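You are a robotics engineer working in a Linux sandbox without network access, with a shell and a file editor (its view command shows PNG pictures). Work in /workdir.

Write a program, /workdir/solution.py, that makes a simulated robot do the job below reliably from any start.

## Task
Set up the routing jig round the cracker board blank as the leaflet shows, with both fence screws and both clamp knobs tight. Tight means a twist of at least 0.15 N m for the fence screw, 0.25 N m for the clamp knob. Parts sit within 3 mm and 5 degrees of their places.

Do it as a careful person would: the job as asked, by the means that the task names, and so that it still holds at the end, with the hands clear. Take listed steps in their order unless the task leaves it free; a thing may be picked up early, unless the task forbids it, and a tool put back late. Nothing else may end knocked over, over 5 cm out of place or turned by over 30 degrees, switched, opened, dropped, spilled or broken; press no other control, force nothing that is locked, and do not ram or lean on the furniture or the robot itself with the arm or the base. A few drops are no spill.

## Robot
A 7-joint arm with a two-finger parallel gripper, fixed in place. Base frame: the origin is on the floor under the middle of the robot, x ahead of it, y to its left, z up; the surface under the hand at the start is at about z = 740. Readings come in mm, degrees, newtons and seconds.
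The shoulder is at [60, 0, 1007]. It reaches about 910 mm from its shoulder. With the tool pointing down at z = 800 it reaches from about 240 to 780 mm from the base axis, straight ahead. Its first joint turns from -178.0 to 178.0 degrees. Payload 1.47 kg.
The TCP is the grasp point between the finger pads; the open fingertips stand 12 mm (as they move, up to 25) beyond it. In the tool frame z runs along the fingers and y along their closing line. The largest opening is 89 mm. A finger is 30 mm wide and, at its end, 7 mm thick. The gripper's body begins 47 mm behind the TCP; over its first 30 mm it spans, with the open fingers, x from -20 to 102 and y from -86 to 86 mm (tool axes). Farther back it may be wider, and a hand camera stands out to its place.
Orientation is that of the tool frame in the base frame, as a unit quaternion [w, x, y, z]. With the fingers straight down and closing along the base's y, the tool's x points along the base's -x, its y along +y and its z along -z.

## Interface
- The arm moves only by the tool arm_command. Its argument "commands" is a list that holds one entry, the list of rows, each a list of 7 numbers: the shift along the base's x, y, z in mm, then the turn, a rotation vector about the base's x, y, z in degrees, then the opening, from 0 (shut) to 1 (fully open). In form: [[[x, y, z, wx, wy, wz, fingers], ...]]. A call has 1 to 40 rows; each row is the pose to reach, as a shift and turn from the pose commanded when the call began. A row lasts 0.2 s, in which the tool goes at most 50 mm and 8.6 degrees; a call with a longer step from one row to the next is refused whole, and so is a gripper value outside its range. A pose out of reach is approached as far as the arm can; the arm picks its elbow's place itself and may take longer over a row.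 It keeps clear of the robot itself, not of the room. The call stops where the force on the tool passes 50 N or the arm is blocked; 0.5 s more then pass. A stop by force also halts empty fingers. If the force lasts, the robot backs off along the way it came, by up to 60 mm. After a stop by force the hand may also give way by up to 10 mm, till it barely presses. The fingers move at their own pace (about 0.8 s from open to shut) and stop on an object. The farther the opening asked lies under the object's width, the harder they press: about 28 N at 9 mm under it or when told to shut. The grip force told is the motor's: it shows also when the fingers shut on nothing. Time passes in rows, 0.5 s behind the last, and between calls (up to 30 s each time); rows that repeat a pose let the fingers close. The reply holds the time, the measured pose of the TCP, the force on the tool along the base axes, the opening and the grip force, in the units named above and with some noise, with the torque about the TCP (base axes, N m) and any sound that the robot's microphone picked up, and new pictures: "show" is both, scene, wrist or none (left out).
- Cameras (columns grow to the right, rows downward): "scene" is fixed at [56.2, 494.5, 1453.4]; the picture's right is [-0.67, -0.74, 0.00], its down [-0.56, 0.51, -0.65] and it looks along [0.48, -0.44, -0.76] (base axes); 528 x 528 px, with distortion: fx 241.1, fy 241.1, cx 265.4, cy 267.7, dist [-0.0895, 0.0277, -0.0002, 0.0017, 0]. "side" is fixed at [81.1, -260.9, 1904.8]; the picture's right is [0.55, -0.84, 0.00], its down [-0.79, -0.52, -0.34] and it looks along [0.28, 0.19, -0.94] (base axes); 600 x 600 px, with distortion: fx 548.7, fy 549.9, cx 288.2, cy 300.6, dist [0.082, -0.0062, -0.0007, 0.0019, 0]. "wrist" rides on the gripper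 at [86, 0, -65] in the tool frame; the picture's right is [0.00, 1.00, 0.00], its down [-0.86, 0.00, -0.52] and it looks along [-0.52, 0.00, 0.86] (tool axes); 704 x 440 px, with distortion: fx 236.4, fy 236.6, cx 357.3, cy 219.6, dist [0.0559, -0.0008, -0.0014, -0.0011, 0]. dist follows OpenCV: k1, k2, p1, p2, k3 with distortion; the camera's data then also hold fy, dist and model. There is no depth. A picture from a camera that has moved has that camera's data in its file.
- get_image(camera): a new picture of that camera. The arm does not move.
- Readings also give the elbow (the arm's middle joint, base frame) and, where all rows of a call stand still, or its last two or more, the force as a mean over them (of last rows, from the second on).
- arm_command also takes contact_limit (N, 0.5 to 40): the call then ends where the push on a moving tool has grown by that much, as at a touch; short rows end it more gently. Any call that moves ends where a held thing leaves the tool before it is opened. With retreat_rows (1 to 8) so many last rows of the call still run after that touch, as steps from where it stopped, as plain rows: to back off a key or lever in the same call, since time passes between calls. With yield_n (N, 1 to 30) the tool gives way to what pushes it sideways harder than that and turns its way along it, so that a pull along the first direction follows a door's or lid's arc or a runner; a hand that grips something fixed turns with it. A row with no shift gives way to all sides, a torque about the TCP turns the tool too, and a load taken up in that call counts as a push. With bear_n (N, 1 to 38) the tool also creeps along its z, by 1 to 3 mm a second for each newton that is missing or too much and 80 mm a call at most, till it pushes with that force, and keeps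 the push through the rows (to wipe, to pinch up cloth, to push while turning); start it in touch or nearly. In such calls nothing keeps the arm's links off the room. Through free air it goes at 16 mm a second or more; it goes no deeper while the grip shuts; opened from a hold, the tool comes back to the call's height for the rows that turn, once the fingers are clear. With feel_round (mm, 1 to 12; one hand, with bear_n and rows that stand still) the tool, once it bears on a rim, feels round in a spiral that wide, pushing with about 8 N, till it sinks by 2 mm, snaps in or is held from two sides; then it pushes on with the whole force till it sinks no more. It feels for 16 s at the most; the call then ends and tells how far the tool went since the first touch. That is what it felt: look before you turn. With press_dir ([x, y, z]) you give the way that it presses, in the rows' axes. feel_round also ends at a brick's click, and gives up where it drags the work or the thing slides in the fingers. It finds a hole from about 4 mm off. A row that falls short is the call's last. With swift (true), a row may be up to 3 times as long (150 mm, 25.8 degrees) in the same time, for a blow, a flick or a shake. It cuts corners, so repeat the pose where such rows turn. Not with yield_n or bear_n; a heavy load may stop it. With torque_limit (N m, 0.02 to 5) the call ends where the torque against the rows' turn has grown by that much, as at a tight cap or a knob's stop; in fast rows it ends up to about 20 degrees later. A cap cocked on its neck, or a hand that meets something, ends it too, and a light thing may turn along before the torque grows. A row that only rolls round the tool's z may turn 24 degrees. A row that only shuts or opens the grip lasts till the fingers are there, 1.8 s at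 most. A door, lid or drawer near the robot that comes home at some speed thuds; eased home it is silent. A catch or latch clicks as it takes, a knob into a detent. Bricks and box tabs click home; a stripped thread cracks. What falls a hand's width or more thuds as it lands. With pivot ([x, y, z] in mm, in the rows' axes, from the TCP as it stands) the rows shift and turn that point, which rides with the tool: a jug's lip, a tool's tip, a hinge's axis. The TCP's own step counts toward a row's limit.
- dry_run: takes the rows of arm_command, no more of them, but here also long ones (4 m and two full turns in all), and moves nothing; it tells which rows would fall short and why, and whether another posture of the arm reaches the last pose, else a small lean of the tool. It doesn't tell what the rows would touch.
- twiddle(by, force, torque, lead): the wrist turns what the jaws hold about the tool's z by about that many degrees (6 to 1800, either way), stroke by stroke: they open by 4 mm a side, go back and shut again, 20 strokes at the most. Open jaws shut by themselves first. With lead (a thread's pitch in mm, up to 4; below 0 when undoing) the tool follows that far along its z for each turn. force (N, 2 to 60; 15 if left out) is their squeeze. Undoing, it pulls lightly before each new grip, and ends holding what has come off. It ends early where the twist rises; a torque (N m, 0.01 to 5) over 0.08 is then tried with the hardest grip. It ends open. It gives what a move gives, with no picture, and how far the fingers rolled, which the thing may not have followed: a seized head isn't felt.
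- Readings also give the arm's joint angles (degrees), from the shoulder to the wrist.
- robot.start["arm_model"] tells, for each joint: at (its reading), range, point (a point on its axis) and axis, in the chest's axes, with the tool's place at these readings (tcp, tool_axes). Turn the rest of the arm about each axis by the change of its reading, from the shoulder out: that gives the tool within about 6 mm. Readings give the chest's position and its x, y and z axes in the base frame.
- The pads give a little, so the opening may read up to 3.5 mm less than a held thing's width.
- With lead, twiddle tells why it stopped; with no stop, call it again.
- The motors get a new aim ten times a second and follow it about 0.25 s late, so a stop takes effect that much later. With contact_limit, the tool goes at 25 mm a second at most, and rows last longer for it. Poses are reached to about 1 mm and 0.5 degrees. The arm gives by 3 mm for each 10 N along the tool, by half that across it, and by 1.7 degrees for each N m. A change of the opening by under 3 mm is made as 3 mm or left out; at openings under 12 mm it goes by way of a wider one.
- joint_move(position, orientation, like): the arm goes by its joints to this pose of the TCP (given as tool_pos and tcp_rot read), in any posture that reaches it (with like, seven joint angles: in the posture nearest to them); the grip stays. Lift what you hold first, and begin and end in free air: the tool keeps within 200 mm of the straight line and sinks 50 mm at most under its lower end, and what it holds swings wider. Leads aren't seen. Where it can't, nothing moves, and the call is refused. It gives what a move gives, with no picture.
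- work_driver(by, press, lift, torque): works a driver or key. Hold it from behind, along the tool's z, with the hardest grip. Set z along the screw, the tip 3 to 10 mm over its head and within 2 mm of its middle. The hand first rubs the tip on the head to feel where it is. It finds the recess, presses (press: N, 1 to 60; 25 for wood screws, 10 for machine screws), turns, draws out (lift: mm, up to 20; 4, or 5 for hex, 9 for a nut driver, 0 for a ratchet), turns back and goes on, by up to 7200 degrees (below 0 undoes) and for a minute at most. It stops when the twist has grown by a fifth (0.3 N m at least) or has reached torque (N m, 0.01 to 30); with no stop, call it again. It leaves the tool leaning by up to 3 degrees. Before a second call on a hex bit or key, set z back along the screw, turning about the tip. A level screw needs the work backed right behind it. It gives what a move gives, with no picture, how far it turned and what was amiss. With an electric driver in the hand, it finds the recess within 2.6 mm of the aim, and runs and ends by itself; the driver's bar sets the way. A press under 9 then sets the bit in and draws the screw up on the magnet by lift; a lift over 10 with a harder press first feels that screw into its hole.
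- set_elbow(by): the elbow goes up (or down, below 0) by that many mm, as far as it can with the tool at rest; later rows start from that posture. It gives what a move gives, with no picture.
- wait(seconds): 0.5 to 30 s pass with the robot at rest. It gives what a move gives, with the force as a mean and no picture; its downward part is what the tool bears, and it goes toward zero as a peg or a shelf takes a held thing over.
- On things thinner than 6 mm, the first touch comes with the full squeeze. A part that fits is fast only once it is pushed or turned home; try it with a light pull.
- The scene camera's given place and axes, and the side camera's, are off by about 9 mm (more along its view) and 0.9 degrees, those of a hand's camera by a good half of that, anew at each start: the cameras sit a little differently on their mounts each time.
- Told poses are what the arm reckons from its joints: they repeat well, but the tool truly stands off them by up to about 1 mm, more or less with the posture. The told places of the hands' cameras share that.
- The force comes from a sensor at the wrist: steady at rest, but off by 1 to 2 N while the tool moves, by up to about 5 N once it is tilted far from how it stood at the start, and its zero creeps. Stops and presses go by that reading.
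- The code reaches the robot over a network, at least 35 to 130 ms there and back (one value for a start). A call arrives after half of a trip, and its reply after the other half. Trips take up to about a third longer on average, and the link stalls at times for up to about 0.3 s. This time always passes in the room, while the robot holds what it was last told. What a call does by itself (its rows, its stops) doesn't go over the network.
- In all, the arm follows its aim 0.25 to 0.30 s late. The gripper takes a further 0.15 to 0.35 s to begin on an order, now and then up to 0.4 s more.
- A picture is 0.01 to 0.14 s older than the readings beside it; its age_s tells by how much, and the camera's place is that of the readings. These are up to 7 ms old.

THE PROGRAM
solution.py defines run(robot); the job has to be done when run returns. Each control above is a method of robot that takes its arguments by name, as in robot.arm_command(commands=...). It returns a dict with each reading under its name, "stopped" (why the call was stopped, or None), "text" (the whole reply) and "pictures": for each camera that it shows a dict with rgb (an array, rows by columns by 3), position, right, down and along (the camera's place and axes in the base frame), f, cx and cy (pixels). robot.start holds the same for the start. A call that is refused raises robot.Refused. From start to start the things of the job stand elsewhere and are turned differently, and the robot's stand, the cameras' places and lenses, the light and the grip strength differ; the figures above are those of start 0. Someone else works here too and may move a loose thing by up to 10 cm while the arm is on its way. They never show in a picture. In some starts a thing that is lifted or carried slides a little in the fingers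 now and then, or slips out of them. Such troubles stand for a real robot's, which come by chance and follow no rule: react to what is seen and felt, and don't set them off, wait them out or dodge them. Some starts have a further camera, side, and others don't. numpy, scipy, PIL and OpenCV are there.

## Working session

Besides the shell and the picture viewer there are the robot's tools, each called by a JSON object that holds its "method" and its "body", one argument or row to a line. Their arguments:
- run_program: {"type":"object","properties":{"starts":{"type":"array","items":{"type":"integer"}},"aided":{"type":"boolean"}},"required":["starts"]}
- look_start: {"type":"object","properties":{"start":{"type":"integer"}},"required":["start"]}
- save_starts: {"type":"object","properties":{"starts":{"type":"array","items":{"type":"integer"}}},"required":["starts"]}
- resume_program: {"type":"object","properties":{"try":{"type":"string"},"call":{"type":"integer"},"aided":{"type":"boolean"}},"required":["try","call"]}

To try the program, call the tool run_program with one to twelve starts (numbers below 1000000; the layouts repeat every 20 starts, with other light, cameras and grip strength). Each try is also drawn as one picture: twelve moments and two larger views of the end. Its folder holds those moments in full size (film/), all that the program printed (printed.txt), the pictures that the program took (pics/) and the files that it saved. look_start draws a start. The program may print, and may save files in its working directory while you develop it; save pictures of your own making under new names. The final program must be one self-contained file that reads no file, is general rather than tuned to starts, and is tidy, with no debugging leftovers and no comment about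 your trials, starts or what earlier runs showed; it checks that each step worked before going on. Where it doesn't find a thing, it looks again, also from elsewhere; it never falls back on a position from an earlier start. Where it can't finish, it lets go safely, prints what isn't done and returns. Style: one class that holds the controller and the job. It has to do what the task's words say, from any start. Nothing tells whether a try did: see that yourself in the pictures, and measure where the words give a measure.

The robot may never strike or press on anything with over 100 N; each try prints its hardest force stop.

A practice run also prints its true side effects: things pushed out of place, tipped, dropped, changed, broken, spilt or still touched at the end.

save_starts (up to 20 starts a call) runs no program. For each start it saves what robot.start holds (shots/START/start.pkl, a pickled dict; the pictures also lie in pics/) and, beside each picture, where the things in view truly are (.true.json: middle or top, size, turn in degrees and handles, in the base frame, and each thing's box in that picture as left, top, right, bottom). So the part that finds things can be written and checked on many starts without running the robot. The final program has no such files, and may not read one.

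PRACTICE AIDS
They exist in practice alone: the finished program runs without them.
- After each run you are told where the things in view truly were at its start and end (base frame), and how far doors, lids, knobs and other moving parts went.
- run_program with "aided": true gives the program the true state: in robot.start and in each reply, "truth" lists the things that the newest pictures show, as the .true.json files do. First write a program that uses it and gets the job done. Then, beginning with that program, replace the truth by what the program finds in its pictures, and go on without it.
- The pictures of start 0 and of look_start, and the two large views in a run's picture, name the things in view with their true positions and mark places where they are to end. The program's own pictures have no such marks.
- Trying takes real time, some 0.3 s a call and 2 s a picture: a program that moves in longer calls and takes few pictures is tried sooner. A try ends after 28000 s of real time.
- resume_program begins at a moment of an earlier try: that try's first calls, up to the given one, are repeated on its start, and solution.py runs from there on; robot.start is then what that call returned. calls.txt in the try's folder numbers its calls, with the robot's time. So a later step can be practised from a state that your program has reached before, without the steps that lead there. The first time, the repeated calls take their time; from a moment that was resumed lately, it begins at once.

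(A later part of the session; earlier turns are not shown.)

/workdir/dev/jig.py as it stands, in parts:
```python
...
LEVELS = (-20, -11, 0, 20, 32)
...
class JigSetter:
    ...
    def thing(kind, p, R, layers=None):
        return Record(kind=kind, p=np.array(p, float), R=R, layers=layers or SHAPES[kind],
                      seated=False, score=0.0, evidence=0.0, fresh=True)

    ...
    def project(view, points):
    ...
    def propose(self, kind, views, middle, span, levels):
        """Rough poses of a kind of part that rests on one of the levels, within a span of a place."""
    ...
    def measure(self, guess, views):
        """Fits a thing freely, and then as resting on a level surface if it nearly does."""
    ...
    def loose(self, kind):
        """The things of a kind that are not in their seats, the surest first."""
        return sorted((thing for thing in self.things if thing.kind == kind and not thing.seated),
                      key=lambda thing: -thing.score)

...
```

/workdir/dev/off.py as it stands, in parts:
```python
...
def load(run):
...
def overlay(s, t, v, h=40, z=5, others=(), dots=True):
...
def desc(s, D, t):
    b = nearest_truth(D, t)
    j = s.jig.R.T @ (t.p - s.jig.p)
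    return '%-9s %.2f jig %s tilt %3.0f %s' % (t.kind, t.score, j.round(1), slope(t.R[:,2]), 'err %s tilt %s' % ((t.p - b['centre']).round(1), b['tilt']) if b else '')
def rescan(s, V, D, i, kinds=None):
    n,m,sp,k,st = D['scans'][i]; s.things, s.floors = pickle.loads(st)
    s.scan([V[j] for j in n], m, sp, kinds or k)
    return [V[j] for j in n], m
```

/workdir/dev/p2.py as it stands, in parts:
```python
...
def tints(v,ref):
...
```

```bash
cd /workdir; sed -n 765,1090p dev/jig.py
```

```text
    # ------------------------------------------------------------------ finding parts

    def tint_map(self, views, tint, grid):
        """How much of a colour the views agree on at each point of a grid."""
        total = weight = 0
        for view in views:
            pixels = self.project(view, grid)
            share = sample(view.open, pixels) * ramp(np.linalg.norm(grid - view.eye, axis=-1), 650, 350)
            total, weight = total + share * sample(view.tints[tint], pixels) / 255, weight + share
        return (total / np.maximum(weight, 1)).astype(np.float32)

    def stencils(self, kind, tilt, cell):
        """For each yaw of a resting part: its turn, and a filter that answers to its footprint."""
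        if ("stencils", kind, tilt) not in self.cache:
            look, found = LOOKS[kind], []
            period = 360 if tilt % 180 else look.period or look.step
            for yaw in np.arange(0, period, look.step):
                R = turn("z", yaw) @ tipped(kind, tilt)
                cells = (self.solid(kind) @ R[:2].T / cell).round().astype(int)
                half = abs(cells).max(0) + 4
                mask = np.zeros(2 * half[::-1] + 1, np.float32)
                mask[cells[:, 1] + half[1], cells[:, 0] + half[0]] = 1
                ring = cv2.dilate(mask, cv2.getStructuringElement(cv2.MORPH_ELLIPSE, (7, 7))) - mask
                found.append((R, mask / mask.sum() - 0.8 * ring / ring.sum()))
            self.cache["stencils", kind, tilt] = found
        return self.cache["stencils", kind, tilt]

    def propose(self, kind, views, middle, span, levels):
        """Rough poses of a kind of part that rests on one of the levels, within a span of a place."""
        length = SHAPES[kind][0][2][2]
        cell, rim = (3.0 if length > 30 else 1.5), max(length, 25) + 12
        grid = self.plane(middle * (1, 1, 0), self.jig.R, span[0] + rim, span[1] + rim, cell)
        maps, guesses = {}, []
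        for tilt in LOOKS[kind].rests:
            stencils = self.stencils(kind, tilt, cell)
            lift = self.underside(kind, stencils[0][0])
            bulk = stencils[0][0][2, 2] * np.mean(SHAPES[kind][0][:2])
            best, choice = np.zeros(grid.shape[:2]), np.zeros(grid.shape[:2] + (2,))
            for level in {"key": LEVELS[1:3], "socket": LEVELS[1:2]}.get(kind, levels) if tilt == 0 else levels:
                height = 3 * round((self.jig.p[2] + level + lift + bulk) / 3)
                if height not in maps:
                    maps[height] = self.tint_map(views, LOOKS[kind].tint, grid + height * UP)
                for index, (_, stencil) in enumerate(stencils if maps[height].max() > 0.3 else []):
                    answer = cv2.filter2D(maps[height], -1, stencil, borderType=cv2.BORDER_CONSTANT)
                    choice[answer > best] = index, self.jig.p[2] + level + lift
                    best = np.maximum(best, answer)
            peaks = np.argwhere((best == ndimage.maximum_filter(best, 7)) & (best > 0.22)
                                & self.within(grid, middle, span))
            for row, column in peaks[np.argsort(-best[tuple(peaks.T)])][:2 * LOOKS[kind].count + 2]:
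                index, height = choice[row, column]
                guesses.append(self.thing(kind, grid[row, column] + height * UP, self.jig.R @ stencils[int(index)][0]))
        if LOOKS[kind].period == 360:
            guesses += [self.thing(kind, guess.p, turn("z", 180) @ guess.R) for guess in guesses]
        return guesses

    def visible_edges(self, part, view, screens):
        """The edge points of a part that a view shows, and which of them are its silhouette."""
        edges = self.edges(part.kind)
        points = part.p + edges[:, :3] @ part.R.T
        sight = view.eye - points
        sight /= np.linalg.norm(sight, axis=1, keepdims=True)
        first, second = (((edges[:, i:i + 3] @ part.R.T) * sight).sum(1) > 0 for i in (6, 9))
        silhouette = first != second
        keep = np.nonzero(silhouette | (first & (edges[:, 12] > 0)))[0]
        keep = keep[sample(view.open, self.project(view, points[keep])[None])[0] > 0]
        rays = points[keep, None] + sight[keep, None] * np.geomspace(1, 110, 60 if part.kind == "key" else 18)[:, None]
        clear = np.ones(len(keep), bool)
        for thing in [part] + screens if len(keep) else []:
            clear &= self.distance(thing, rays).min(1) > -0.25
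        return edges[keep[clear]], silhouette[keep[clear]]

    def probe_edges(self, part, view, edges, silhouette, reach):
        """Seeks each edge point's edge in the picture, across it and within about reach."""
        points = part.p + edges[:, :3] @ part.R.T
        pixel = np.linalg.norm(view.eye - points, axis=1) / view.f[0]
        across = np.cross(view.eye - points, edges[:, 3:6] @ part.R.T)
        outward = (across * ((edges[:, 6:9] + edges[:, 9:12]) @ part.R.T)).sum(1)
        across *= (np.where(outward < 0, -1, 1) / (np.linalg.norm(across, axis=1) + 1e-9))[:, None]
        half = int(2 * reach / pixel.mean()) + 7
        steps = np.arange(-half, half + 1) / 2
        start = self.project(view, points)
        stride = self.project(view, points + across * pixel[:, None]) - start
        lines = start[:, None] + stride[:, None] * steps[:, None]
        colour = sample(view.smooth, lines, cv2.INTER_CUBIC) / 64
        tint = sample(view.tints[LOOKS[part.kind].tint], lines) / 255
        strength = np.linalg.norm(colour[:, 4:-2] - colour[:, 2:-4], axis=2) / (colour[:, 3:-3].mean(2) + 60)
        outer = silhouette & (edges[:, 13] == 0)
        merit = np.sqrt(strength) * np.where(outer[:, None], np.clip(0.4 + tint[:, :-6] - tint[:, 6:], 0.05, 1), 0.5)
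        merit *= np.exp(-0.5 * (steps[3:-3] * pixel[:, None] / reach) ** 2)
        peak = (strength[:, 1:-1] >= strength[:, :-2]) & (strength[:, 1:-1] > strength[:, 2:])
        row, best = np.arange(len(points)), (merit[:, 1:-1] * peak).argmax(1)
        a, b, c = (strength[row, best + i] for i in range(3))
        offset = steps[best + 4] + 0.25 * np.clip((a - c) / np.minimum(a - 2 * b + c, -1e-6), -1, 1)
        trust = ramp(b, 0.015, 0.06) * peak[row, best]
        return points, across, offset * pixel, trust, pixel, tint[:, half - 5], silhouette

    def refine(self, guess, views, reaches=(5, 4, 3, 2, 1.5, 1.2), slack=(8, 8, 8, 12, 12, 12), frame=None):
        """Fits a part's edges to the views; slack is how far it may shift and turn in a frame."""
        part = self.thing(guess.kind, guess.p, guess.R)
        extent = SHAPES[part.kind][0][2][2] + 70
        screens = [thing for thing in self.things + self.floors
                   if thing is not guess and self.distance(thing, part.p) < extent]
        axes = np.kron(np.eye(2), np.eye(3) if frame is None else frame)
        stiffness = axes @ np.diag(1 / np.r_[slack[:3], np.radians(slack[3:])] ** 2) @ axes.T
        for index, reach in enumerate(reaches):
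            if index % 2 == 0:
                seen = [(view, *self.visible_edges(part, view, screens)) for view in views]
                seen = [entry for entry in seen if entry[2].sum() > 8]
            if not seen:
                return part
            found = zip(*(self.probe_edges(part, *entry, reach) for entry in seen))
            points, across, offset, trust, pixel, tint, silhouette = map(np.concatenate, found)
            lever = np.c_[across, np.cross(points - part.p, across)]
            drift = np.r_[part.p - guess.p, np.radians(rotvec(part.R @ guess.R.T))]
            step = np.zeros(6)
            for _ in range(4):
                weight = trust / pixel ** 2 / (1 + ((offset - lever @ step) / (0.35 * reach)) ** 2)
                step = np.linalg.solve(lever.T @ (lever * weight[:, None]) + stiffness,
                                       lever.T @ (weight * offset) - stiffness @ drift)
            part.p, part.R = part.p + step[:3], Rotation.from_rotvec(step[3:]).as_matrix() @ part.R
        agreement = trust * np.exp(-((offset - lever @ step) / (0.4 + 0.6 * pixel)) ** 2)
        outline = part.p + self.edges(part.kind)[::5, :3] @ part.R.T
        sunk = -min(self.distance(floor, outline).min() for floor in self.floors)
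        plausible = ramp(silhouette.sum() / len(views), 5, 25) * ramp(sunk, 9, 5)
        coloured = min(tint[silhouette].mean() * (1.6 if part.kind == "key" else 1), 1)  # its shaft is bare
        part.score = agreement[silhouette].mean() * np.sqrt(coloured) * plausible
        part.evidence = (agreement - 0.5).sum()
        return part

    @staticmethod
    def at_rest(part):
        """The nearest turn in which a part can rest on level ground."""
        tilt, hinge = slope(part.R[:, 2]), np.cross(UP, part.R[:, 2]) + 1e-9
        rest = min(LOOKS[part.kind].rests, key=lambda angle: abs(angle - tilt))
        return rotation((rest - tilt) * hinge / np.linalg.norm(hinge)) @ part.R

    def tumbled_keys(self, views, middle):
        """Rough poses of a hex key that lies anyhow near a place: first its handle, then its shaft."""
        layer = self.plane(np.r_[middle[:2], self.jig.p[2]], np.eye(3), 66, 66, 3)
        grid = np.vstack([layer + height * UP for height in range(LEVELS[0], 100, 3)])
        body = grid[self.tint_map(views, "orange", grid) > 0.75]
        if len(body) < 200:
            return []
        centre = body.mean(0)
        R = Rotation.align_vectors(np.linalg.svd(body - centre, full_matrices=False)[2][0], (1, 0, 0))[0]
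        turns = np.array([R.as_matrix() @ turn("yx", (pitch, roll))
                          for roll in range(0, 360, 3) for pitch in range(-12, 13, 3)])
        shafts = centre - turns[:, None, :, 2] * np.arange(15, KEY_LENGTH, 2)[:, None]
        steel = sum(self.tint_map(views, tint, shafts[:, 4:]).mean(1) for tint in ("dark", "white"))
        votes = steel + self.tint_map(views, "orange", shafts[:, :3]).mean(1)
        votes = (votes * (shafts[:, -1, 2] > self.jig.p[2] + LEVELS[0] - 5)).reshape(120, -1)
        peaks = np.flatnonzero(votes == ndimage.maximum_filter(votes, 17, mode="wrap"))
        return [self.thing("key", centre, turns[i]) for i in peaks[np.argsort(-votes.ravel()[peaks])[:3]]]

    def second_guesses(self, fit, views):
        """Other poses for a thing that may be propped up, or lie another way round than it was fitted."""
        if fit.kind == "key" and fit.score < 0.8:
            return self.tumbled_keys(views, fit.p)
        if not (is_lying(fit) and 0.3 < fit.score < 0.66):
            return []
        hinge = np.cross(UP, fit.R[:, 2]) / np.linalg.norm(fit.R[:2, 2])
        return [self.thing(fit.kind, fit.p + 2 * UP, rotation(pitch * hinge) @ fit.R)
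                for pitch in (25, -25, 155, 180, 205)]

    def right_way_up(self, fit, views):
        """A standing peg or post with its shank at that end of its head for which more edges speak."""
        if fit.kind not in ("peg", "post") or abs(fit.R[2, 2]) < 0.9 or fit.score < DOUBTFUL:
            return fit
        middle = fit.p + sum(SHAPES[fit.kind][0][:2]) * fit.R[:, 2]
        flipped = self.refine(self.thing(fit.kind, middle, fit.R @ DOWNWARD), views)
        return max(fit, flipped, key=lambda one: one.evidence - 3 * one.R[2, 2] if one.score > 0 else -np.inf)

    def measure(self, guess, views):
        """Fits a thing freely, and then as resting on a level surface if it nearly does."""
        free = self.right_way_up(self.refine(guess, views), views)
        others = [self.refine(other, views) for other in self.second_guesses(free, views)]
        free = max([free] + others, key=lambda fit: fit.score)
        R = self.at_rest(free)
        play = 2.3 if is_long(free.kind) else 6 if free.kind == "key" else 16
        if free.score < DOUBTFUL or angle_between(R, free.R) > play:
            return free
        rise = min(self.jig.p[2] + np.array(LEVELS) + self.underside(free.kind, R) - free.p[2], key=abs)
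        level = abs(rise) < 4
        rested = self.refine(self.thing(free.kind, free.p + level * rise * UP, R), views, (2, 1.5, 1.2),
                             (8, 8, 0.02 if level else 8, 0.02, 0.02, 12))
        return rested if rested.score > (0.75 if level else 0.9) * free.score else free

    def overlaps(self, part, other):
        if part.kind == other.kind and np.linalg.norm(part.p - other.p) < 14:
            return True
        points = part.p + self.solid(part.kind)[::11] @ part.R.T
        return (self.distance(other, points) < (-1 if other.kind in LOOKS else -3)).mean() > 0.12

    @staticmethod
    def merit(thing):
        """Which of two overlapping fits is believed: a knob's lobes look like screws."""
        return thing.score + 0.4 * (thing.kind == "knob" and thing.score > 0.35)

    def within(self, p, middle, span):
        return (abs((p - middle) @ self.jig.R)[..., :2] <= span).all(-1)

    def over_base(self, p):
        return self.within(p, self.jig.p, SHAPES["base"][0][2][2:4])

    def scan(self, views, middle, span, kinds):
        """Brings what is known of the loose things within a span of a place up to date."""
        seated = [thing.kind for thing in self.things if thing.seated]
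        levels = LEVELS[:3 + ("fence" in seated) + ("template" in seated)]
        for kind in kinds:
            count = LOOKS[kind].count - seated.count(kind)
            if count == 0:
                continue
            old = [thing for thing in self.loose(kind) if self.within(thing.p, middle, span)]
            self.forget(*old)
            fits = [self.measure(guess, views) for guess in old + self.propose(kind, views, middle, span, levels)]
            for thing in old:
                thing.score, thing.fresh = min(0.85 * thing.score, SURE), False
            for fit in sorted(fits + old, key=lambda fit: -fit.score):
                if fit.score < DOUBTFUL or not self.within(fit.p, self.jig.p, TABLE_SPAN):
                    continue
                rivals = [thing for thing in self.things + self.floors if self.overlaps(fit, thing)]
                if all(rival.kind in LOOKS and not rival.seated and self.merit(rival) < self.merit(fit)
                       for rival in rivals):
                    self.forget(*rivals)
                    self.things.append(fit)
            self.forget(*(thing for thing in self.loose(kind)[count:]
                          if thing.score < SURE or self.within(thing.p, middle, span)))
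        board = self.jig.p[2] + LEVELS[1]
        for key in self.loose("key")[:1]:
            upright = slope(key.R[:, 2]) < 15 and abs(key.p[2] - KEY_LENGTH - board) < 8
            if upright and key.fresh and self.homes is None and not self.over_base(key.p):
                self.forget(*self.loose("key holder"))
                self.things.append(self.thing("key holder", np.r_[key.p[:2], board], self.at_rest(key)))

    def loose(self, kind):
        """The things of a kind that are not in their seats, the surest first."""
        return sorted((thing for thing in self.things if thing.kind == kind and not thing.seated),
                      key=lambda thing: -thing.score)

    def forget(self, *gone):
        self.things = [thing for thing in self.things if not any(thing is other for other in gone)]

    def table_views(self, places, distances):
        views = []
        for x, y in places:
            target = self.on_jig(x, y, -10)
            out = bearing(target - self.shoulder)
            for distance, tilt, yaw in itertools.product(distances, (-20, -35, -50, 0), (0, 60, -60)):
                pose = self.view_pose(target, out + yaw, tilt, distance)
                if self.room(pose.p, pose.R, 0, self.things) > 14 and self.fly(pose.p, pose.R):
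                    views.append(self.snap())
                    break
        return views

    def survey(self, views):
        """Finds the leaflet, the parts boards and all that lies on the table."""
        feet = self.propose("leaflet foot", views, self.on_jig(0, 215), (150, 100), [-20])
        feet = [foot for foot in feet if abs(wrap(bearing(foot.R[:, 0]) - bearing(self.jig.R[:, 0]), 180)) < 25]
        foot = feet[0] if feet else self.thing("leaflet foot", self.on_jig(0, 145, -20), self.jig.R)
        facing = foot.R * np.sign(foot.R[:, 1] @ self.jig.R[:, 1]) ** np.array([1, 1, 0])
        self.things.append(self.thing("leaflet", foot.p - 12 * facing[:, 1], facing @ turn("x", -27)))
        places = [(230, -150), (460, -130), (460, 30), (280, 30), (-250, -130), (-470, -100), (-420, 70)]
        views = views + self.table_views(places, (335,))
        for side in (-1, 1):
            grid = self.plane(self.on_jig(side * 410, 20, -11), self.jig.R, 190, 260, 2)
            green = np.uint8(self.tint_map(views, "green", grid) > 0.6)
            green = cv2.morphologyEx(green, cv2.MORPH_OPEN, np.ones((4, 4)))
            if green.sum() > 500:
                middle, size, yaw = cv2.minAreaRect(grid[green > 0][:, :2].astype(np.float32))
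                self.floors.append(self.thing("board", (*middle, self.jig.p[2]), turn("z", yaw),
                                              [(-40, -11, slab(size[0] + 8, size[1] + 8))]))
        self.scan(views, self.on_jig(0, 10), (600, 250), SCANNED)

    def search_table(self, kind, closely):
        """Looks the whole table over again for a part that is missing."""
        self.grip(0)
        xs, ys = (range(-480, 481, 160), (-170, -40, 110)) if closely else ((-440, -150, 150, 440), (-130, 60))
        places = [(x, y) for i, x in enumerate(xs) for y in ys[::1 - 2 * (i % 2)]]
        views = self.table_views(places, (260, 330) if closely else (330, 380))
        self.scan(views, self.on_jig(0, 30), (600, 270), SCANNED if not closely else [kind])

    def inspect(self, part):
        """Measures a part closely where it is thought to be; None if it is not seen there."""
        small = not is_long(part.kind)
        views = self.look_at(part.p, 3, not small, part)
        if len(views) < 2:
            return None
        crowded = small and not self.over_base(part.p)
        neighbours = [kind for kind in SCANNED if not is_long(kind)]
        self.scan(views, part.p, (70, 70), neighbours if crowded else [part.kind])
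        found = [thing for thing in self.loose(part.kind)
                 if thing.fresh and thing.score >= SURE and np.linalg.norm(thing.p - part.p) < 30]
        if found:
            return min(found, key=lambda thing: np.linalg.norm(thing.p - part.p))
        self.forget(part)
        self.scan(views, part.p, (160, 160), [part.kind])
        return None

    def find(self, kind, near=None, avoid=()):
        """A loose part of a kind, measured closely; the one nearest to a place if that is given."""
        searches = 0
        for _ in range(14):
            def tried(thing):
                return sum(np.linalg.norm(thing.p - p) < 12 for other, p in self.dead_ends if other == kind)

            def rank(thing):
                return (any(np.linalg.norm(thing.p - p) < 12 for p in avoid), tried(thing), thing.score < SURE,
                        np.linalg.norm(thing.p - (self.jig.p if near is None else near)))

            sighting = min((thing for thing in self.loose(kind) if tried(thing) < 2), key=rank, default=None)
            if sighting is not None:
                part = self.inspect(sighting)
                if part is not None:
                    return part
                self.dead_ends.append((kind, sighting.p))
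            elif searches < 3:
                self.forget(*self.loose(kind))
                self.search_table(kind, closely=searches > 0)
                self.dead_ends = [entry for entry in self.dead_ends if entry[0] != kind]
                searches += 1
            else:
                break
        raise Stuck(f"no loose {kind} was found")

    # ------------------------------------------------------------------ planning a move
```

```bash
cd /workdir; cat dev/off.py; cat dev/show.py; cat dev/o55.py; cat dev/ed.py; free -g | head -2; nproc
```

```text
import pickle, sys, importlib
sys.path.insert(0,'/workdir/dev')
from jig import *
import jig
from cam import save, grid
np.set_printoptions(suppress=True, precision=2, linewidth=170)
class Fake:
    start = pickle.load(open('/workdir/shots/0/start.pkl','rb'))
    class Refused(Exception): pass
def load(run):
    D = pickle.load(open(f'/workdir/runs/{run}/log.pkl','rb'))
    f = Fake()
    if 'start' in D: f.start = D['start']
    s = JigSetter(f); s.mount=D['mount']; s.cast=D['cast']; s.jig=D['jig']; s.things=D['things']; s.floors=D['floors']
    import glob; files = sorted(glob.glob(f'/workdir/runs/{run}/pics/*_wrist.png'), key=lambda f: int(f.split('/')[-1].split('_')[0]))[1:]
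    class V:
        c = {}
        def __len__(self): return len(D['log'])
        def __getitem__(self, i):
            if i not in self.c:
                v = Record(**D['log'][i]); v.rgb = (v.rgb if 'rgb' in D['log'][i] else cv2.imread(files[i])[..., ::-1]).astype(np.uint8); s.aim(v); s.prepare(v); self.c[i] = v
            return self.c[i]
    return s, V(), D
def overlay(s, t, v, h=40, z=5, others=(), dots=True):
    c = s.project(v, t.p); M = np.array([[z,0,z*(h-c[0])],[0,z,z*(h-c[1])]])
    im = np.clip(cv2.warpAffine(v.rgb, M, (int(2*h*z),int(2*h*z)), flags=cv2.INTER_CUBIC),0,255).astype(np.uint8)
    if dots:
        E, sil = s.visible_edges(t, v, list(others))
        if len(E):
            px = s.project(v, t.p + E[:, :3] @ t.R.T)
            for q, k in zip(px*z + M[:,2], sil):
                cv2.circle(im, (int(round(q[0])), int(round(q[1]))), 1 if z>2 else 0, (255,0,255) if k else (0,255,255), -1)
    return im
def nearest_truth(D, t):
    L = D['T'].get(t.kind) if 'T' in D else [o for v in D['log'] for o in v['truth'] or [] if o['name'].split()[-1] == t.kind]
    return L and min(L, key=lambda o: np.linalg.norm(t.p - o['centre']))
def desc(s, D, t):
    b = nearest_truth(D, t)
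    j = s.jig.R.T @ (t.p - s.jig.p)
    return '%-9s %.2f jig %s tilt %3.0f %s' % (t.kind, t.score, j.round(1), slope(t.R[:,2]), 'err %s tilt %s' % ((t.p - b['centre']).round(1), b['tilt']) if b else '')
def rescan(s, V, D, i, kinds=None):
    n,m,sp,k,st = D['scans'][i]; s.things, s.floors = pickle.loads(st)
    s.scan([V[j] for j in n], m, sp, kinds or k)
    return [V[j] for j in n], m
from off import *
import time
def tl(R): return np.degrees(np.arcsin(np.clip(-R[2,0],-1,1)))
def show(s,h):
    if h is None: return 'None'
    ax=h.goal[1]@h.load.R.T
    return 'cost %.1f tilt %.0f wrist %.0f open %.0f/%.0f load %s drop %.1f gap %.1f -> tilt %.0f wrist %.0f at %s'%(h.cost,tl(h.R),s.wrist_turn(h.p,h.R),h.opening,h.width,h.load.p.round(1),h.drop,h.gap,tl(ax),s.wrist_turn(h.goal[0],ax),(s.jig.R.T@(h.goal[0]-s.jig.p)).round(0))
"replay all scans of some runs and compare with truth"
from show import *
import glob,time
for run in sys.argv[1:]:
    s,V,D=load(run); t0=time.time(); bad=[]; n=0; low=[]
    for k,sc in enumerate(D['scans']):
        vs,m=rescan(s,V,D,k)
        if sc[2][0]>100 and k>0: continue
        tr=[o for v in vs for o in v.truth or []]
        for kind in sc[3]:
            if kind=='socket': continue
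            L=[o for o in tr if o['name'].split()[-1]==kind]
            for t in s.loose(kind):
                if not t.fresh or not L or (k and np.linalg.norm(t.p-m)>30): continue
                c=t.p-(39*t.R[:,2] if kind=='key' else 0)
                o=min(L,key=lambda o:np.linalg.norm(c-o['centre'])); n+=1
                dt=abs(slope(t.R[:,2])-o['tilt'])
                if LOOKS[kind].period==180 and kind!='key': dt=min(dt,180-dt)
                if (np.linalg.norm(c-o['centre'])>(8 if k==0 else 4) or dt>12) and t.score>SURE: bad.append('%d:%s %.2f e%.0f t%.0f/%d'%(k,kind,t.score,np.linalg.norm(c-o['centre']),slope(t.R[:,2]),o['tilt']))
                elif k and t.score<0.5: low.append('%d:%s %.2f'%(k,kind,t.score))
        if k==0: found=' '.join('%s%d'%(kind[:2],len(s.loose(kind))) for kind in SCANNED)
    print(run,'%ds'%(time.time()-t0),n,found,'BAD',bad,'low',low)
class Ed:
    def __init__(s, f='/workdir/dev/jig.py'): s.f=f; s.s=open(f).read()
    def rep(s,a,b,n=1):
        assert s.s.count(a)==n, (s.s.count(a), a)
        s.s=s.s.replace(a,b)
    def meth(s,name,new):
        "replace a whole method"
        import re
        m=re.search(r'\n    def %s\(.*?(?=\n\n    (?:def |@|# ---|patience)|\n\n\n)'%name, s.s, re.S); assert m, name
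        s.s=s.s[:m.start()]+('\n'+new.strip('\n') if new else '')+s.s[m.end()+(0 if new else 1):]
    def save(s):
        compile(s.s,s.f,'exec'); open(s.f,'w').write(s.s)
               total        used        free      shared  buff/cache   available
Mem:               3           0           3           0           0           3
2
```

```bash
cd /workdir; sed -n 205,356p dev/jig.py; sed -n 523,650p dev/jig.py
```

```text
    @staticmethod
    def thing(kind, p, R, layers=None):
        return Record(kind=kind, p=np.array(p, float), R=R, layers=layers or SHAPES[kind],
                      seated=False, score=0.0, evidence=0.0, fresh=True)

    @staticmethod
    def outline_distance(outline, x, y):
        cx, cy, length, width, corner, lobes = outline
        u, v = abs(x - cx) - length + corner, abs(y - cy) - width + corner
        d = np.hypot(np.maximum(u, 0), np.maximum(v, 0)) + np.minimum(np.maximum(u, v), 0) - corner
        return d + lobes * np.cos(6 * np.arctan2(y, x)) if lobes else d

    def distance(self, thing, points):
        """The signed distance of points from a thing."""
        local = (points - thing.p) @ thing.R
        x, y, z = local[..., 0], local[..., 1], local[..., 2]
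        nearest = np.inf
        for bottom, top, outline, *holes in thing.layers:
            side = self.outline_distance(outline, x, y)
            for hole in holes:
                side = np.maximum(side, -self.outline_distance(hole, x, y))
            face = np.maximum(bottom - z, z - top)
            outside = np.hypot(np.maximum(side, 0), np.maximum(face, 0))
            nearest = np.minimum(nearest, outside + np.minimum(np.maximum(side, face), 0))
        return nearest

    def solid(self, kind):
        """Points that fill a part, in its own frame."""
        if ("solid", kind) not in self.cache:
            layers = SHAPES[kind]
            length, width = (layers[0][2][i] + layers[0][2][5] for i in (2, 3))
            step = np.clip(length / 30, 1, 2.5)
            spans = (-length, length), (-width, width), (layers[-1][0], max(layer[1] for layer in layers))
            axes = [np.linspace(a, b, int((b - a) / step) + 2) for a, b in spans]
            grid = np.stack(np.meshgrid(*axes), -1).reshape(-1, 3)
            self.cache["solid", kind] = grid[self.distance(self.thing(kind, 0, np.eye(3)), grid) < 0.1]
        return self.cache["solid", kind]

    def contour(self, outline):
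        """Evenly spaced points on an outline, and its outward normals at and between them."""
        rays = np.exp(1j * np.linspace(0, 2 * np.pi, 4000))
        middle = complex(*outline[:2])
        inner, outer = np.zeros(4000), np.full(4000, outline[2] + outline[3] + 5.0)
        for _ in range(18):
            radius = (inner + outer) / 2
            line = middle + radius * rays
            outside = self.outline_distance(outline, line.real, line.imag) > 0
            inner, outer = np.where(outside, inner, radius), np.where(outside, radius, outer)
        run = np.r_[0, np.cumsum(abs(np.diff(line)))]
        count = int(run[-1] / np.clip(outline[2] / 25, 1, 3))

        def at(shift):
            return np.interp((np.arange(count) + shift) * run[-1] / count, run, line, period=run[-1])

        chords = [at(shift + 0.2) - at(shift - 0.2) for shift in (0, -0.5, 0.5)]
        return [np.c_[q.real, q.imag, np.zeros(count)] for q in [at(0)] + [-1j * c / abs(c) for c in chords]]

    @staticmethod
    def facet_edges(corners):
        """The edge points of a convex body with flat faces, in the form of edges()."""
        hull, rows = ConvexHull(corners), []
        for face, (ends, others) in enumerate(zip(hull.simplices, hull.neighbors)):
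            for index, other in enumerate(others):
                normals = hull.equations[[face, other], :3]
                if face < other and normals[0] @ normals[1] < 0.99:
                    a, b = corners[np.delete(ends, index)]
                    length = np.linalg.norm(b - a)
                    rows += [np.r_[a + (b - a) * run / length, (b - a) / length, normals.ravel(), 0, 0]
                             for run in np.arange(0.8, length - 0.5, 0.6 if length < 20 else 1.5)]
        return np.array(rows)

    def edges(self, kind):
        """A part's edge points: place, tangent, both faces' normals, is a rim, is a hole's."""
        if ("edges", kind) not in self.cache:
            rows = [self.facet_edges(KEY_CORNERS)] if kind == "key" else []
            for bottom, top, *outlines in SHAPES[kind][2 * len(rows):]:
                for index, outline in enumerate(outlines):
                    points, normal, before, after = self.contour(outline)
                    one, hole = np.ones((len(points), 1)), index > 0
                    for z, face in ((bottom, -UP), (top, UP)):
                        rows.append(np.hstack([points + z * UP, np.cross(UP, normal), one * face,
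                                               -normal if hole else normal, one, one * hole]))
                    spacing = np.clip(outline[2] / 25, 1, 3)
                    for z in [] if hole else np.arange(bottom + 1, top - 0.5, spacing):
                        rows.append(np.hstack([points + z * UP, one * UP, before, after, 0 * one, 0 * one]))
            rows = np.vstack(rows)
            beside = rows[:, :3] + 0.3 * (rows[:, 6:9] + rows[:, 9:12])
            self.cache["edges", kind] = rows[self.distance(self.thing(kind, 0, np.eye(3)), beside) > 0.2]
        return self.cache["edges", kind]

    def underside(self, kind, R):
        """How far a part's lowest point lies under its middle."""
        return -(self.edges(kind)[:, :3] @ R[2]).min()

    @staticmethod
    def tip(width):
        """How far the fingertips stand beyond the TCP."""
        return np.sqrt(55 ** 2 - (width / 2 - 8.5) ** 2) - 30

    def finger_boxes(self, width):
        tip, half = self.tip(width), width / 2
        links = ((15, half, half + 7.5, tip - 18, tip), (15, half, half + 15, tip - 40, tip - 18),
                 (17, half, half + 22, tip - 49, tip - 40), (18, half, half + 33, tip - 67, tip - 49),
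                 (20, 0, half + 42, -95, -44))
        return [((-x, x), (side * y0, side * y1), (z0, z1)) for x, y0, y1, z0, z1 in links for side in (1, -1)]

    def hand(self, width):
        """Points on the hand in the tool's frame, each with the room that it should keep."""
        key = "hand", round(width)
        if key not in self.cache:
            boxes = self.finger_boxes(round(width)) + [
                ((-22, 22), (-52, 52), (-77, -47)), ((-38, 38), (-52, 52), (-150, -77)),
                ((20, 103), (-25, 25), (-110, -47)), ((-50, 50), (-50, 50), (-300, -150))]
            steps = (4, 4, 6, 6, 7, 7, 9, 9, 9, 9, 9, 10, 9, 25)
            rooms = (0, 0, 1.5, 1.5, 2.5, 2.5, 4, 4, 4, 4, 4, 6, 6, 15)
            rows = []
            for box, step, room in zip(boxes, steps, rooms):
                axes = [np.linspace(a, b, int(abs(b - a) / step) + 2) for a, b in box]
                grid = np.stack(np.meshgrid(*axes), -1).reshape(-1, 3)
                skin = grid[(abs(grid[:, :, None] - np.array(box)) < 1e-6).any((1, 2))]
                rows.append(np.c_[skin, np.full(len(skin), room)])
            self.cache[key] = np.vstack(rows)
        return self.cache[key]

    def room(self, p, R, width, things, load=None):
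        """The least spare room between the hand, with its load, and the things."""
        body = self.hand(width)
        if load is not None:
            points = load.p + self.solid(load.kind)[::7] @ load.R.T
            body = np.vstack([body, np.c_[points, np.zeros(len(points))]])
        points, least = p + body[:, :3] @ R.T, 50.0
        middle = p - 60 * R[:, 2]
        for thing in things:
            if self.distance(thing, middle) < 260:
                least = min(least, (self.distance(thing, points) - body[:, 3]).min())
        return least

    def top(self, part):
        return part.p[2] + self.underside(part.kind, -part.R)

    def rise_over(self, part, p, R, width):
        """How far the hand has to rise from a pose to stand well clear above a part."""
        return max(self.top(part) + 22 - (p + self.hand(width)[:, :3] @ R.T)[:, 2].min(), 30)

    def on_jig(self, x, y, z=0.0):
        return self.jig.p + self.jig.R @ (x, y, z)

    # ------------------------------------------------------------------ the arm

    def note(self, reply):
        self.reply = reply
    # ------------------------------------------------------------------ pictures

    def snap(self):
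        """A picture from the hand camera with what is needed to measure in it."""
        reply = self.note(self.robot.arm_command(commands=[[[0, 0, 0, 0, 0, 0, self.opening]]], show="wrist"))
        picture = reply["pictures"]["wrist"]
        view = Record(rgb=np.array(picture["rgb"], np.uint8), p=self.p, R=self.R, width=self.width,
                      told_eye=np.array(picture["position"], float),
                      told_axes=np.array([picture[axis] for axis in ("right", "down", "along")], float),
                      f=np.array([picture["f"], picture["fy"]]), centre=np.array([picture["cx"], picture["cy"]]),
                      dist=np.array(picture["dist"], float))
        self.aim(view)
        if self.cast is not None:
            self.prepare(view)
        return view

    def aim(self, view):
        view.eye = view.told_eye + self.mount[:3] @ view.told_axes
        view.axes = Rotation.from_rotvec(self.mount[3:], degrees=True).as_matrix() @ view.told_axes

    @staticmethod
    def project(view, points):
        local = (points - view.eye) @ view.axes.T
        flat = np.clip(local[..., :2] / np.maximum(local[..., 2:], 1e-3), -2.2, 2.2)
        x, y = flat[..., 0], flat[..., 1]
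        k1, k2, p1, p2, k3 = view.dist
        r2 = x * x + y * y
        gain = 1 + r2 * (k1 + r2 * (k2 + r2 * k3))
        return np.stack([x * gain + 2 * p1 * x * y + p2 * (r2 + 2 * x * x),
                         y * gain + 2 * p2 * x * y + p1 * (r2 + 2 * y * y)], -1) * view.f + view.centre

    @staticmethod
    def in_picture(view, pixels):
        return ((pixels > 4) & (pixels < np.array(view.rgb.shape[1::-1]) - 5)).all(-1)

    @staticmethod
    def plane(middle, R, half_length, half_width, cell):
        x, y = np.meshgrid(np.arange(-half_length, half_length + 1e-6, cell),
                           np.arange(-half_width, half_width + 1e-6, cell))
        return middle + np.stack([x, y, 0 * x], -1) @ R.T

    def prepare(self, view):
        """Adds the colour maps to a view, and the mask of what the fingers leave open."""
        rgb = view.rgb.astype(np.float32)
        logs = np.log(cv2.GaussianBlur(rgb, (0, 0), 0.7) + 6)
        red, blue = (logs[..., i] - logs[..., 1] - cast for i, cast in zip((0, 2), self.cast.tolist()))

        def near(r, b, zero, one):
            return ramp(np.hypot(red - r, blue - b), zero, one)

        def spread(image):
            small = cv2.resize(image, None, fx=0.25, fy=0.25, interpolation=cv2.INTER_AREA)
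            return cv2.resize(cv2.GaussianBlur(small, (0, 0), 7), image.shape[::-1])

        green, wood, grey = near(-0.18, 0.14, 0.08, 0.04), near(0.05, -0.07, 0.15, 0.09), near(-0.12, 0.22, 0.24, 0.14)
        ground = np.maximum(green, wood) + 1e-3
        light = logs[..., 1] - spread(logs[..., 1] * ground) / spread(ground)
        gleam = ramp(light, 0.1, 0.25) * ramp(blue + 2 * red, -0.15, -0.25) * ramp(blue, 0.12, 0.05)
        tints = {
            "green": green,
            "paper": grey,
            "dark": grey * ramp(light, -0.3, -0.55),
            "white": grey * ramp(light, -0.4, -0.2) * ramp(red, -0.24, -0.19)
            * np.maximum(ramp(red + blue, -0.01, 0.05), ramp(light, 0.12, 0.25)),
            "blue": ramp(blue - red, 0.45, 0.62),
            "red": ramp(red + 0.6 * blue, 0.42, 0.52),
            "brass": np.maximum(ramp(blue + 1.2 * red, -0.15, -0.3), gleam) * ramp(red, 0.45, 0.35),
            "beech": near(0.23, -0.1, 0.13, 0.07),
            "ply": wood * ramp(light, -0.3, -0.1),
            "brown": near(0.17, -0.2, 0.25, 0.15) * ramp(light, -0.05, -0.25),
            "orange": ramp(red, 0.16, 0.26) * ramp(blue + 0.7 * red, 0.32, 0.2)
            * np.maximum(ramp(light, -0.9, -0.6), ramp(red - blue, 0.7, 1.0)),
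        }
        view.tints = {name: np.uint8(255 * tint + 0.5) for name, tint in tints.items()}
        view.smooth = np.uint16(64 * cv2.GaussianBlur(rgb, (0, 0), 0.6))
        mask = np.zeros(view.rgb.shape[:2], np.uint8)
        mask[1:-25, 1:-1] = 1
        for box in self.finger_boxes(view.width):
            corners = self.project(view, view.p + np.array(list(itertools.product(*box))) @ view.R.T)
            cv2.fillConvexPoly(mask, cv2.convexHull(corners.round().astype(np.int32)), 0)
        view.open = cv2.erode(mask, np.ones((5, 5)))

    def view_pose(self, target, yaw, tilt, distance, raised=0.0):
        """The tool's pose that shows a target at a distance, raised above the picture's middle."""
        R = self.attitude(yaw, tilt)
        sight = R @ turn("y", raised - 31) @ UP
        return Record(p=target - distance * sight - R @ (86, 0, -65), R=R, sight=sight, distance=distance)

    def look_at(self, target, count, wide=False, ignore=None):
        """Pictures of a place from directions that tell its position well."""
        self.grip(0)
        distances = (230, 270, 320) if wide else (170, 205, 250, 310)
        options, out = [], bearing(target - self.shoulder)
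        screens = [thing for thing in self.things if thing is not ignore]
        for yaw, tilt, raised in itertools.product(range(-120, 121, 30), (0, -20, -40), (4, 22)):
            for distance in distances:
                pose = self.view_pose(target, out + yaw, tilt, distance, raised)
                if pose.p[2] > self.jig.p[2] + 85 and self.room(pose.p, pose.R, 0, self.things) > 14:
                    pose.joints = self.inverse(pose.p, pose.R)
                    ray = target - np.arange(25, 140, 5)[:, None] * pose.sight
                    hidden = any(self.distance(thing, ray).min() < 6 for thing in screens)
                    pose.weight = (0.1 if hidden else 1.0) * (1 + tilt / 150 - raised / 100) * (200 / distance) ** 2
                    options += [] if pose.joints is None else [pose]
                    break

        def doubt(poses):
            known = sum(pose.weight * (np.eye(3) - np.outer(pose.sight, pose.sight)) for pose in poses)
            return np.trace(np.linalg.inv(known + 0.02 * np.eye(3)))

        def way(pose):
            return abs(pose.joints - self.joints).max()

        views, taken = [], []
        while options and len(views) < count:
            chosen = []
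            while len(chosen) < min(count - len(views), len(options)):
                chosen.append(min((pose for pose in options if not any(pose is c for c in chosen)),
                                  key=lambda pose: doubt(taken + chosen + [pose]) * (1 + way(pose) / 2000)))
            pose = min(chosen, key=way)
            options = [other for other in options if other is not pose]
            if self.fly(pose.p, pose.R):
                taken.append(pose)
                views.append(self.snap())
        return views

    # ------------------------------------------------------------------ the base

    def dark_spots(self, view, grid):
```

```bash
cd /workdir/dev; cat > o57.py <<'EOF'
from show import *
s,V,D=load('026_start412')
print(len(D['scans']))
for k in (3,5,7,8,33):
    vs,m=rescan(s,V,D,k)
    print(k,len(vs),D['scans'][k][2],D['scans'][k][3])
    for t in s.loose('screw')+s.loose('knob'): print('  ',desc(s,D,t), t.fresh)
    if k==3:
        tr=[o for v in vs for o in v.truth or [] if 'screw' in o['name']]
        print({(o['name'],tuple(o['centre']),o['tilt']) for o in tr})
        o=[o for o in tr if o['centre'][2]>760][0]
        t=s.thing('screw',o['centre'],np.eye(3))
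        ims=[overlay(s,t,v,40,5,dots=False) for v in vs]
        ims2=[]
        for v in vs:
            c=s.project(v,t.p); z=5;h=40
            M=np.array([[z,0,z*(h-c[0])],[0,z,z*(h-c[1])]])
            ims2.append(np.dstack([cv2.warpAffine(v.tints['dark'],M,(400,400))]*3))
        cv2.imwrite('/tmp/a.png',np.vstack([np.hstack(ims),np.hstack(ims2)])[...,::-1])
        for g in s.propose('screw',vs,m,D['scans'][k][2],LEVELS[:4]):
            f=s.measure(g,vs); print('   guess',desc(s,D,g),'->',desc(s,D,f))
EOF
python o57.py
```

```text
34
3 3 (200, 200) ['screw']
   screw     0.69 jig [ 518.3 -124.8   -5.4] tilt  83 err [-0.1 -0.1  0.1] tilt 83 True
   screw     0.47 jig [ -61.2 -239.1  -14.4] tilt  83 err [-188.5   62.4  -19.9] tilt 83 True
   knob      0.70 jig [527.  -81.8   2. ] tilt   0 err [-0.1  0.2 -0.5] tilt 0 True
   knob      0.69 jig [432.5 -95.6   2. ] tilt   0 err [ 0.1 -0.3 -0.5] tilt 0 True
{('fence screw', (459.0, -46.0, 765.0), 83), ('fence screw', (385.0, -563.0, 754.0), 83)}
   guess screw     0.00 jig [ 180.  -224.1   37. ] tilt   0 err [-173.5 -178.8   31.5] tilt 83 -> screw     0.23 jig [ 181.6 -224.5   38.6] tilt   4 err [-173.9 -180.4   33.1] tilt 83
   guess screw     0.00 jig [ -9.  -47.1  -3. ] tilt   0 err [ 3.5 10.2 -8.5] tilt 83 -> screw     0.00 jig [-15.7 -46.5  -5.3] tilt  25 err [  4.   16.9 -10.8] tilt 83
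   guess screw     0.00 jig [-114.  -242.1   37. ] tilt   0 err [-191.6  115.2   31.5] tilt 83 -> screw     0.28 jig [-112.2 -239.6   37. ] tilt   0 err [-189.1  113.3   31.5] tilt 83
   guess screw     0.00 jig [-117.  -254.1   37. ] tilt   0 err [-203.6  118.1   31.5] tilt 83 -> screw     0.30 jig [-115.7 -253.7   37. ] tilt   0 err [-203.2  116.9   31.5] tilt 83
   guess screw     0.00 jig [-160.5 -191.1   37. ] tilt   0 err [-140.6  161.7   31.5] tilt 83 -> screw     0.10 jig [-158.5 -192.5   35.2] tilt   9 err [-141.9  159.6   29.7] tilt 83
   guess screw     0.00 jig [-130.5 -219.6   -3. ] tilt   0 err [-169.1  131.7   -8.5] tilt 83 -> screw     0.16 jig [-130.1 -223.8   -7. ] tilt   7 err [-173.3  131.3  -12.5] tilt 83
   guess screw     0.00 jig [-141.  -236.1  -14.4] tilt  83 err [-185.6  142.2  -19.9] tilt 83 -> screw     0.37 jig [-141.1 -238.2  -14.4] tilt  83 err [-187.6  142.3  -19.9] tilt 83
   guess screw     0.00 jig [-144.  -230.1   -5.4] tilt  83 err [-179.6  145.2  -10.9] tilt 83 -> screw     0.35 jig [-146.1 -238.3  -14.4] tilt  83 err [-187.7  147.2  -19.9] tilt 83
   guess screw     0.00 jig [ -97.5 -237.6  -14.4] tilt  83 err [-187.1   98.7  -19.9] tilt 83 -> screw     0.47 jig [ -98.7 -238.8  -14.4] tilt  83 err [-188.2   99.9  -19.9] tilt 83
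   guess screw     0.00 jig [ -61.5 -237.6  -14.4] tilt  83 err [-187.    62.7  -19.9] tilt 83 -> screw     0.42 jig [ -61.7 -239.5  -14.4] tilt  83 err [-188.9   62.9  -19.9] tilt 83
   guess screw     0.00 jig [ -97.5 -230.1   -5.4] tilt  83 err [-179.6   98.7  -10.9] tilt 83 -> screw     0.39 jig [ -98.5 -231.    -5.4] tilt  83 err [-180.4   99.7  -10.9] tilt 83
   guess screw     0.00 jig [ -81.  -237.6  -14.4] tilt  83 err [-187.1   82.2  -19.9] tilt 83 -> screw     0.49 jig [ -79.7 -239.3  -14.4] tilt  83 err [-188.7   80.9  -19.9] tilt 83
5 3 (160, 160) ['screw']
   screw     0.69 jig [ 518.3 -124.8   -5.4] tilt  83 err [-0.1 -0.1  0.1] tilt 83 True
   screw     0.26 jig [ -31.8 -253.7   -8.1] tilt 102 err [-203.1   33.   -13.6] tilt 83 True
   knob      0.70 jig [527.  -81.8   2. ] tilt   0 err [-0.1  0.2 -0.5] tilt 0 True
   knob      0.69 jig [432.5 -95.6   2. ] tilt   0 err [ 0.1 -0.3 -0.5] tilt 0 True
7 3 (70, 70) ['key', 'bar', 'knob', 'post', 'peg', 'screw', 'socket']
   screw     0.42 jig [522.6 -63.4  48.4] tilt 130 err [-24.8 -27.4  53.9] tilt 83 False
   knob      0.81 jig [527.1 -81.8   2. ] tilt   0 err [-0.1  0.1 -0.5] tilt 0 True
   knob      0.69 jig [432.5 -95.6   2. ] tilt   0 err [ 0.1 -0.3 -0.5] tilt 0 True
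8 3 (160, 160) ['screw']
   screw     0.67 jig [423.6 -87.   -3.9] tilt  94 err [-48.3  71.6   1.6] tilt 83 True
   knob      0.81 jig [527.1 -81.8   2. ] tilt   0 err [-0.1  0.1 -0.5] tilt 0 True
   knob      0.69 jig [432.5 -95.6   2. ] tilt   0 err [ 0.1 -0.3 -0.5] tilt 0 True
33 8 (600, 270) ['fence', 'blank', 'template', 'key', 'bar', 'knob', 'post', 'peg', 'screw', 'socket']
   knob      0.80 jig [432.1 -95.5   2. ] tilt   0 err [ 0.1  0.1 -0.5] tilt 0 True
   knob      0.73 jig [526.9 -81.6   2. ] tilt   0 err [ 0.   0.3 -0.5] tilt 0 True
```

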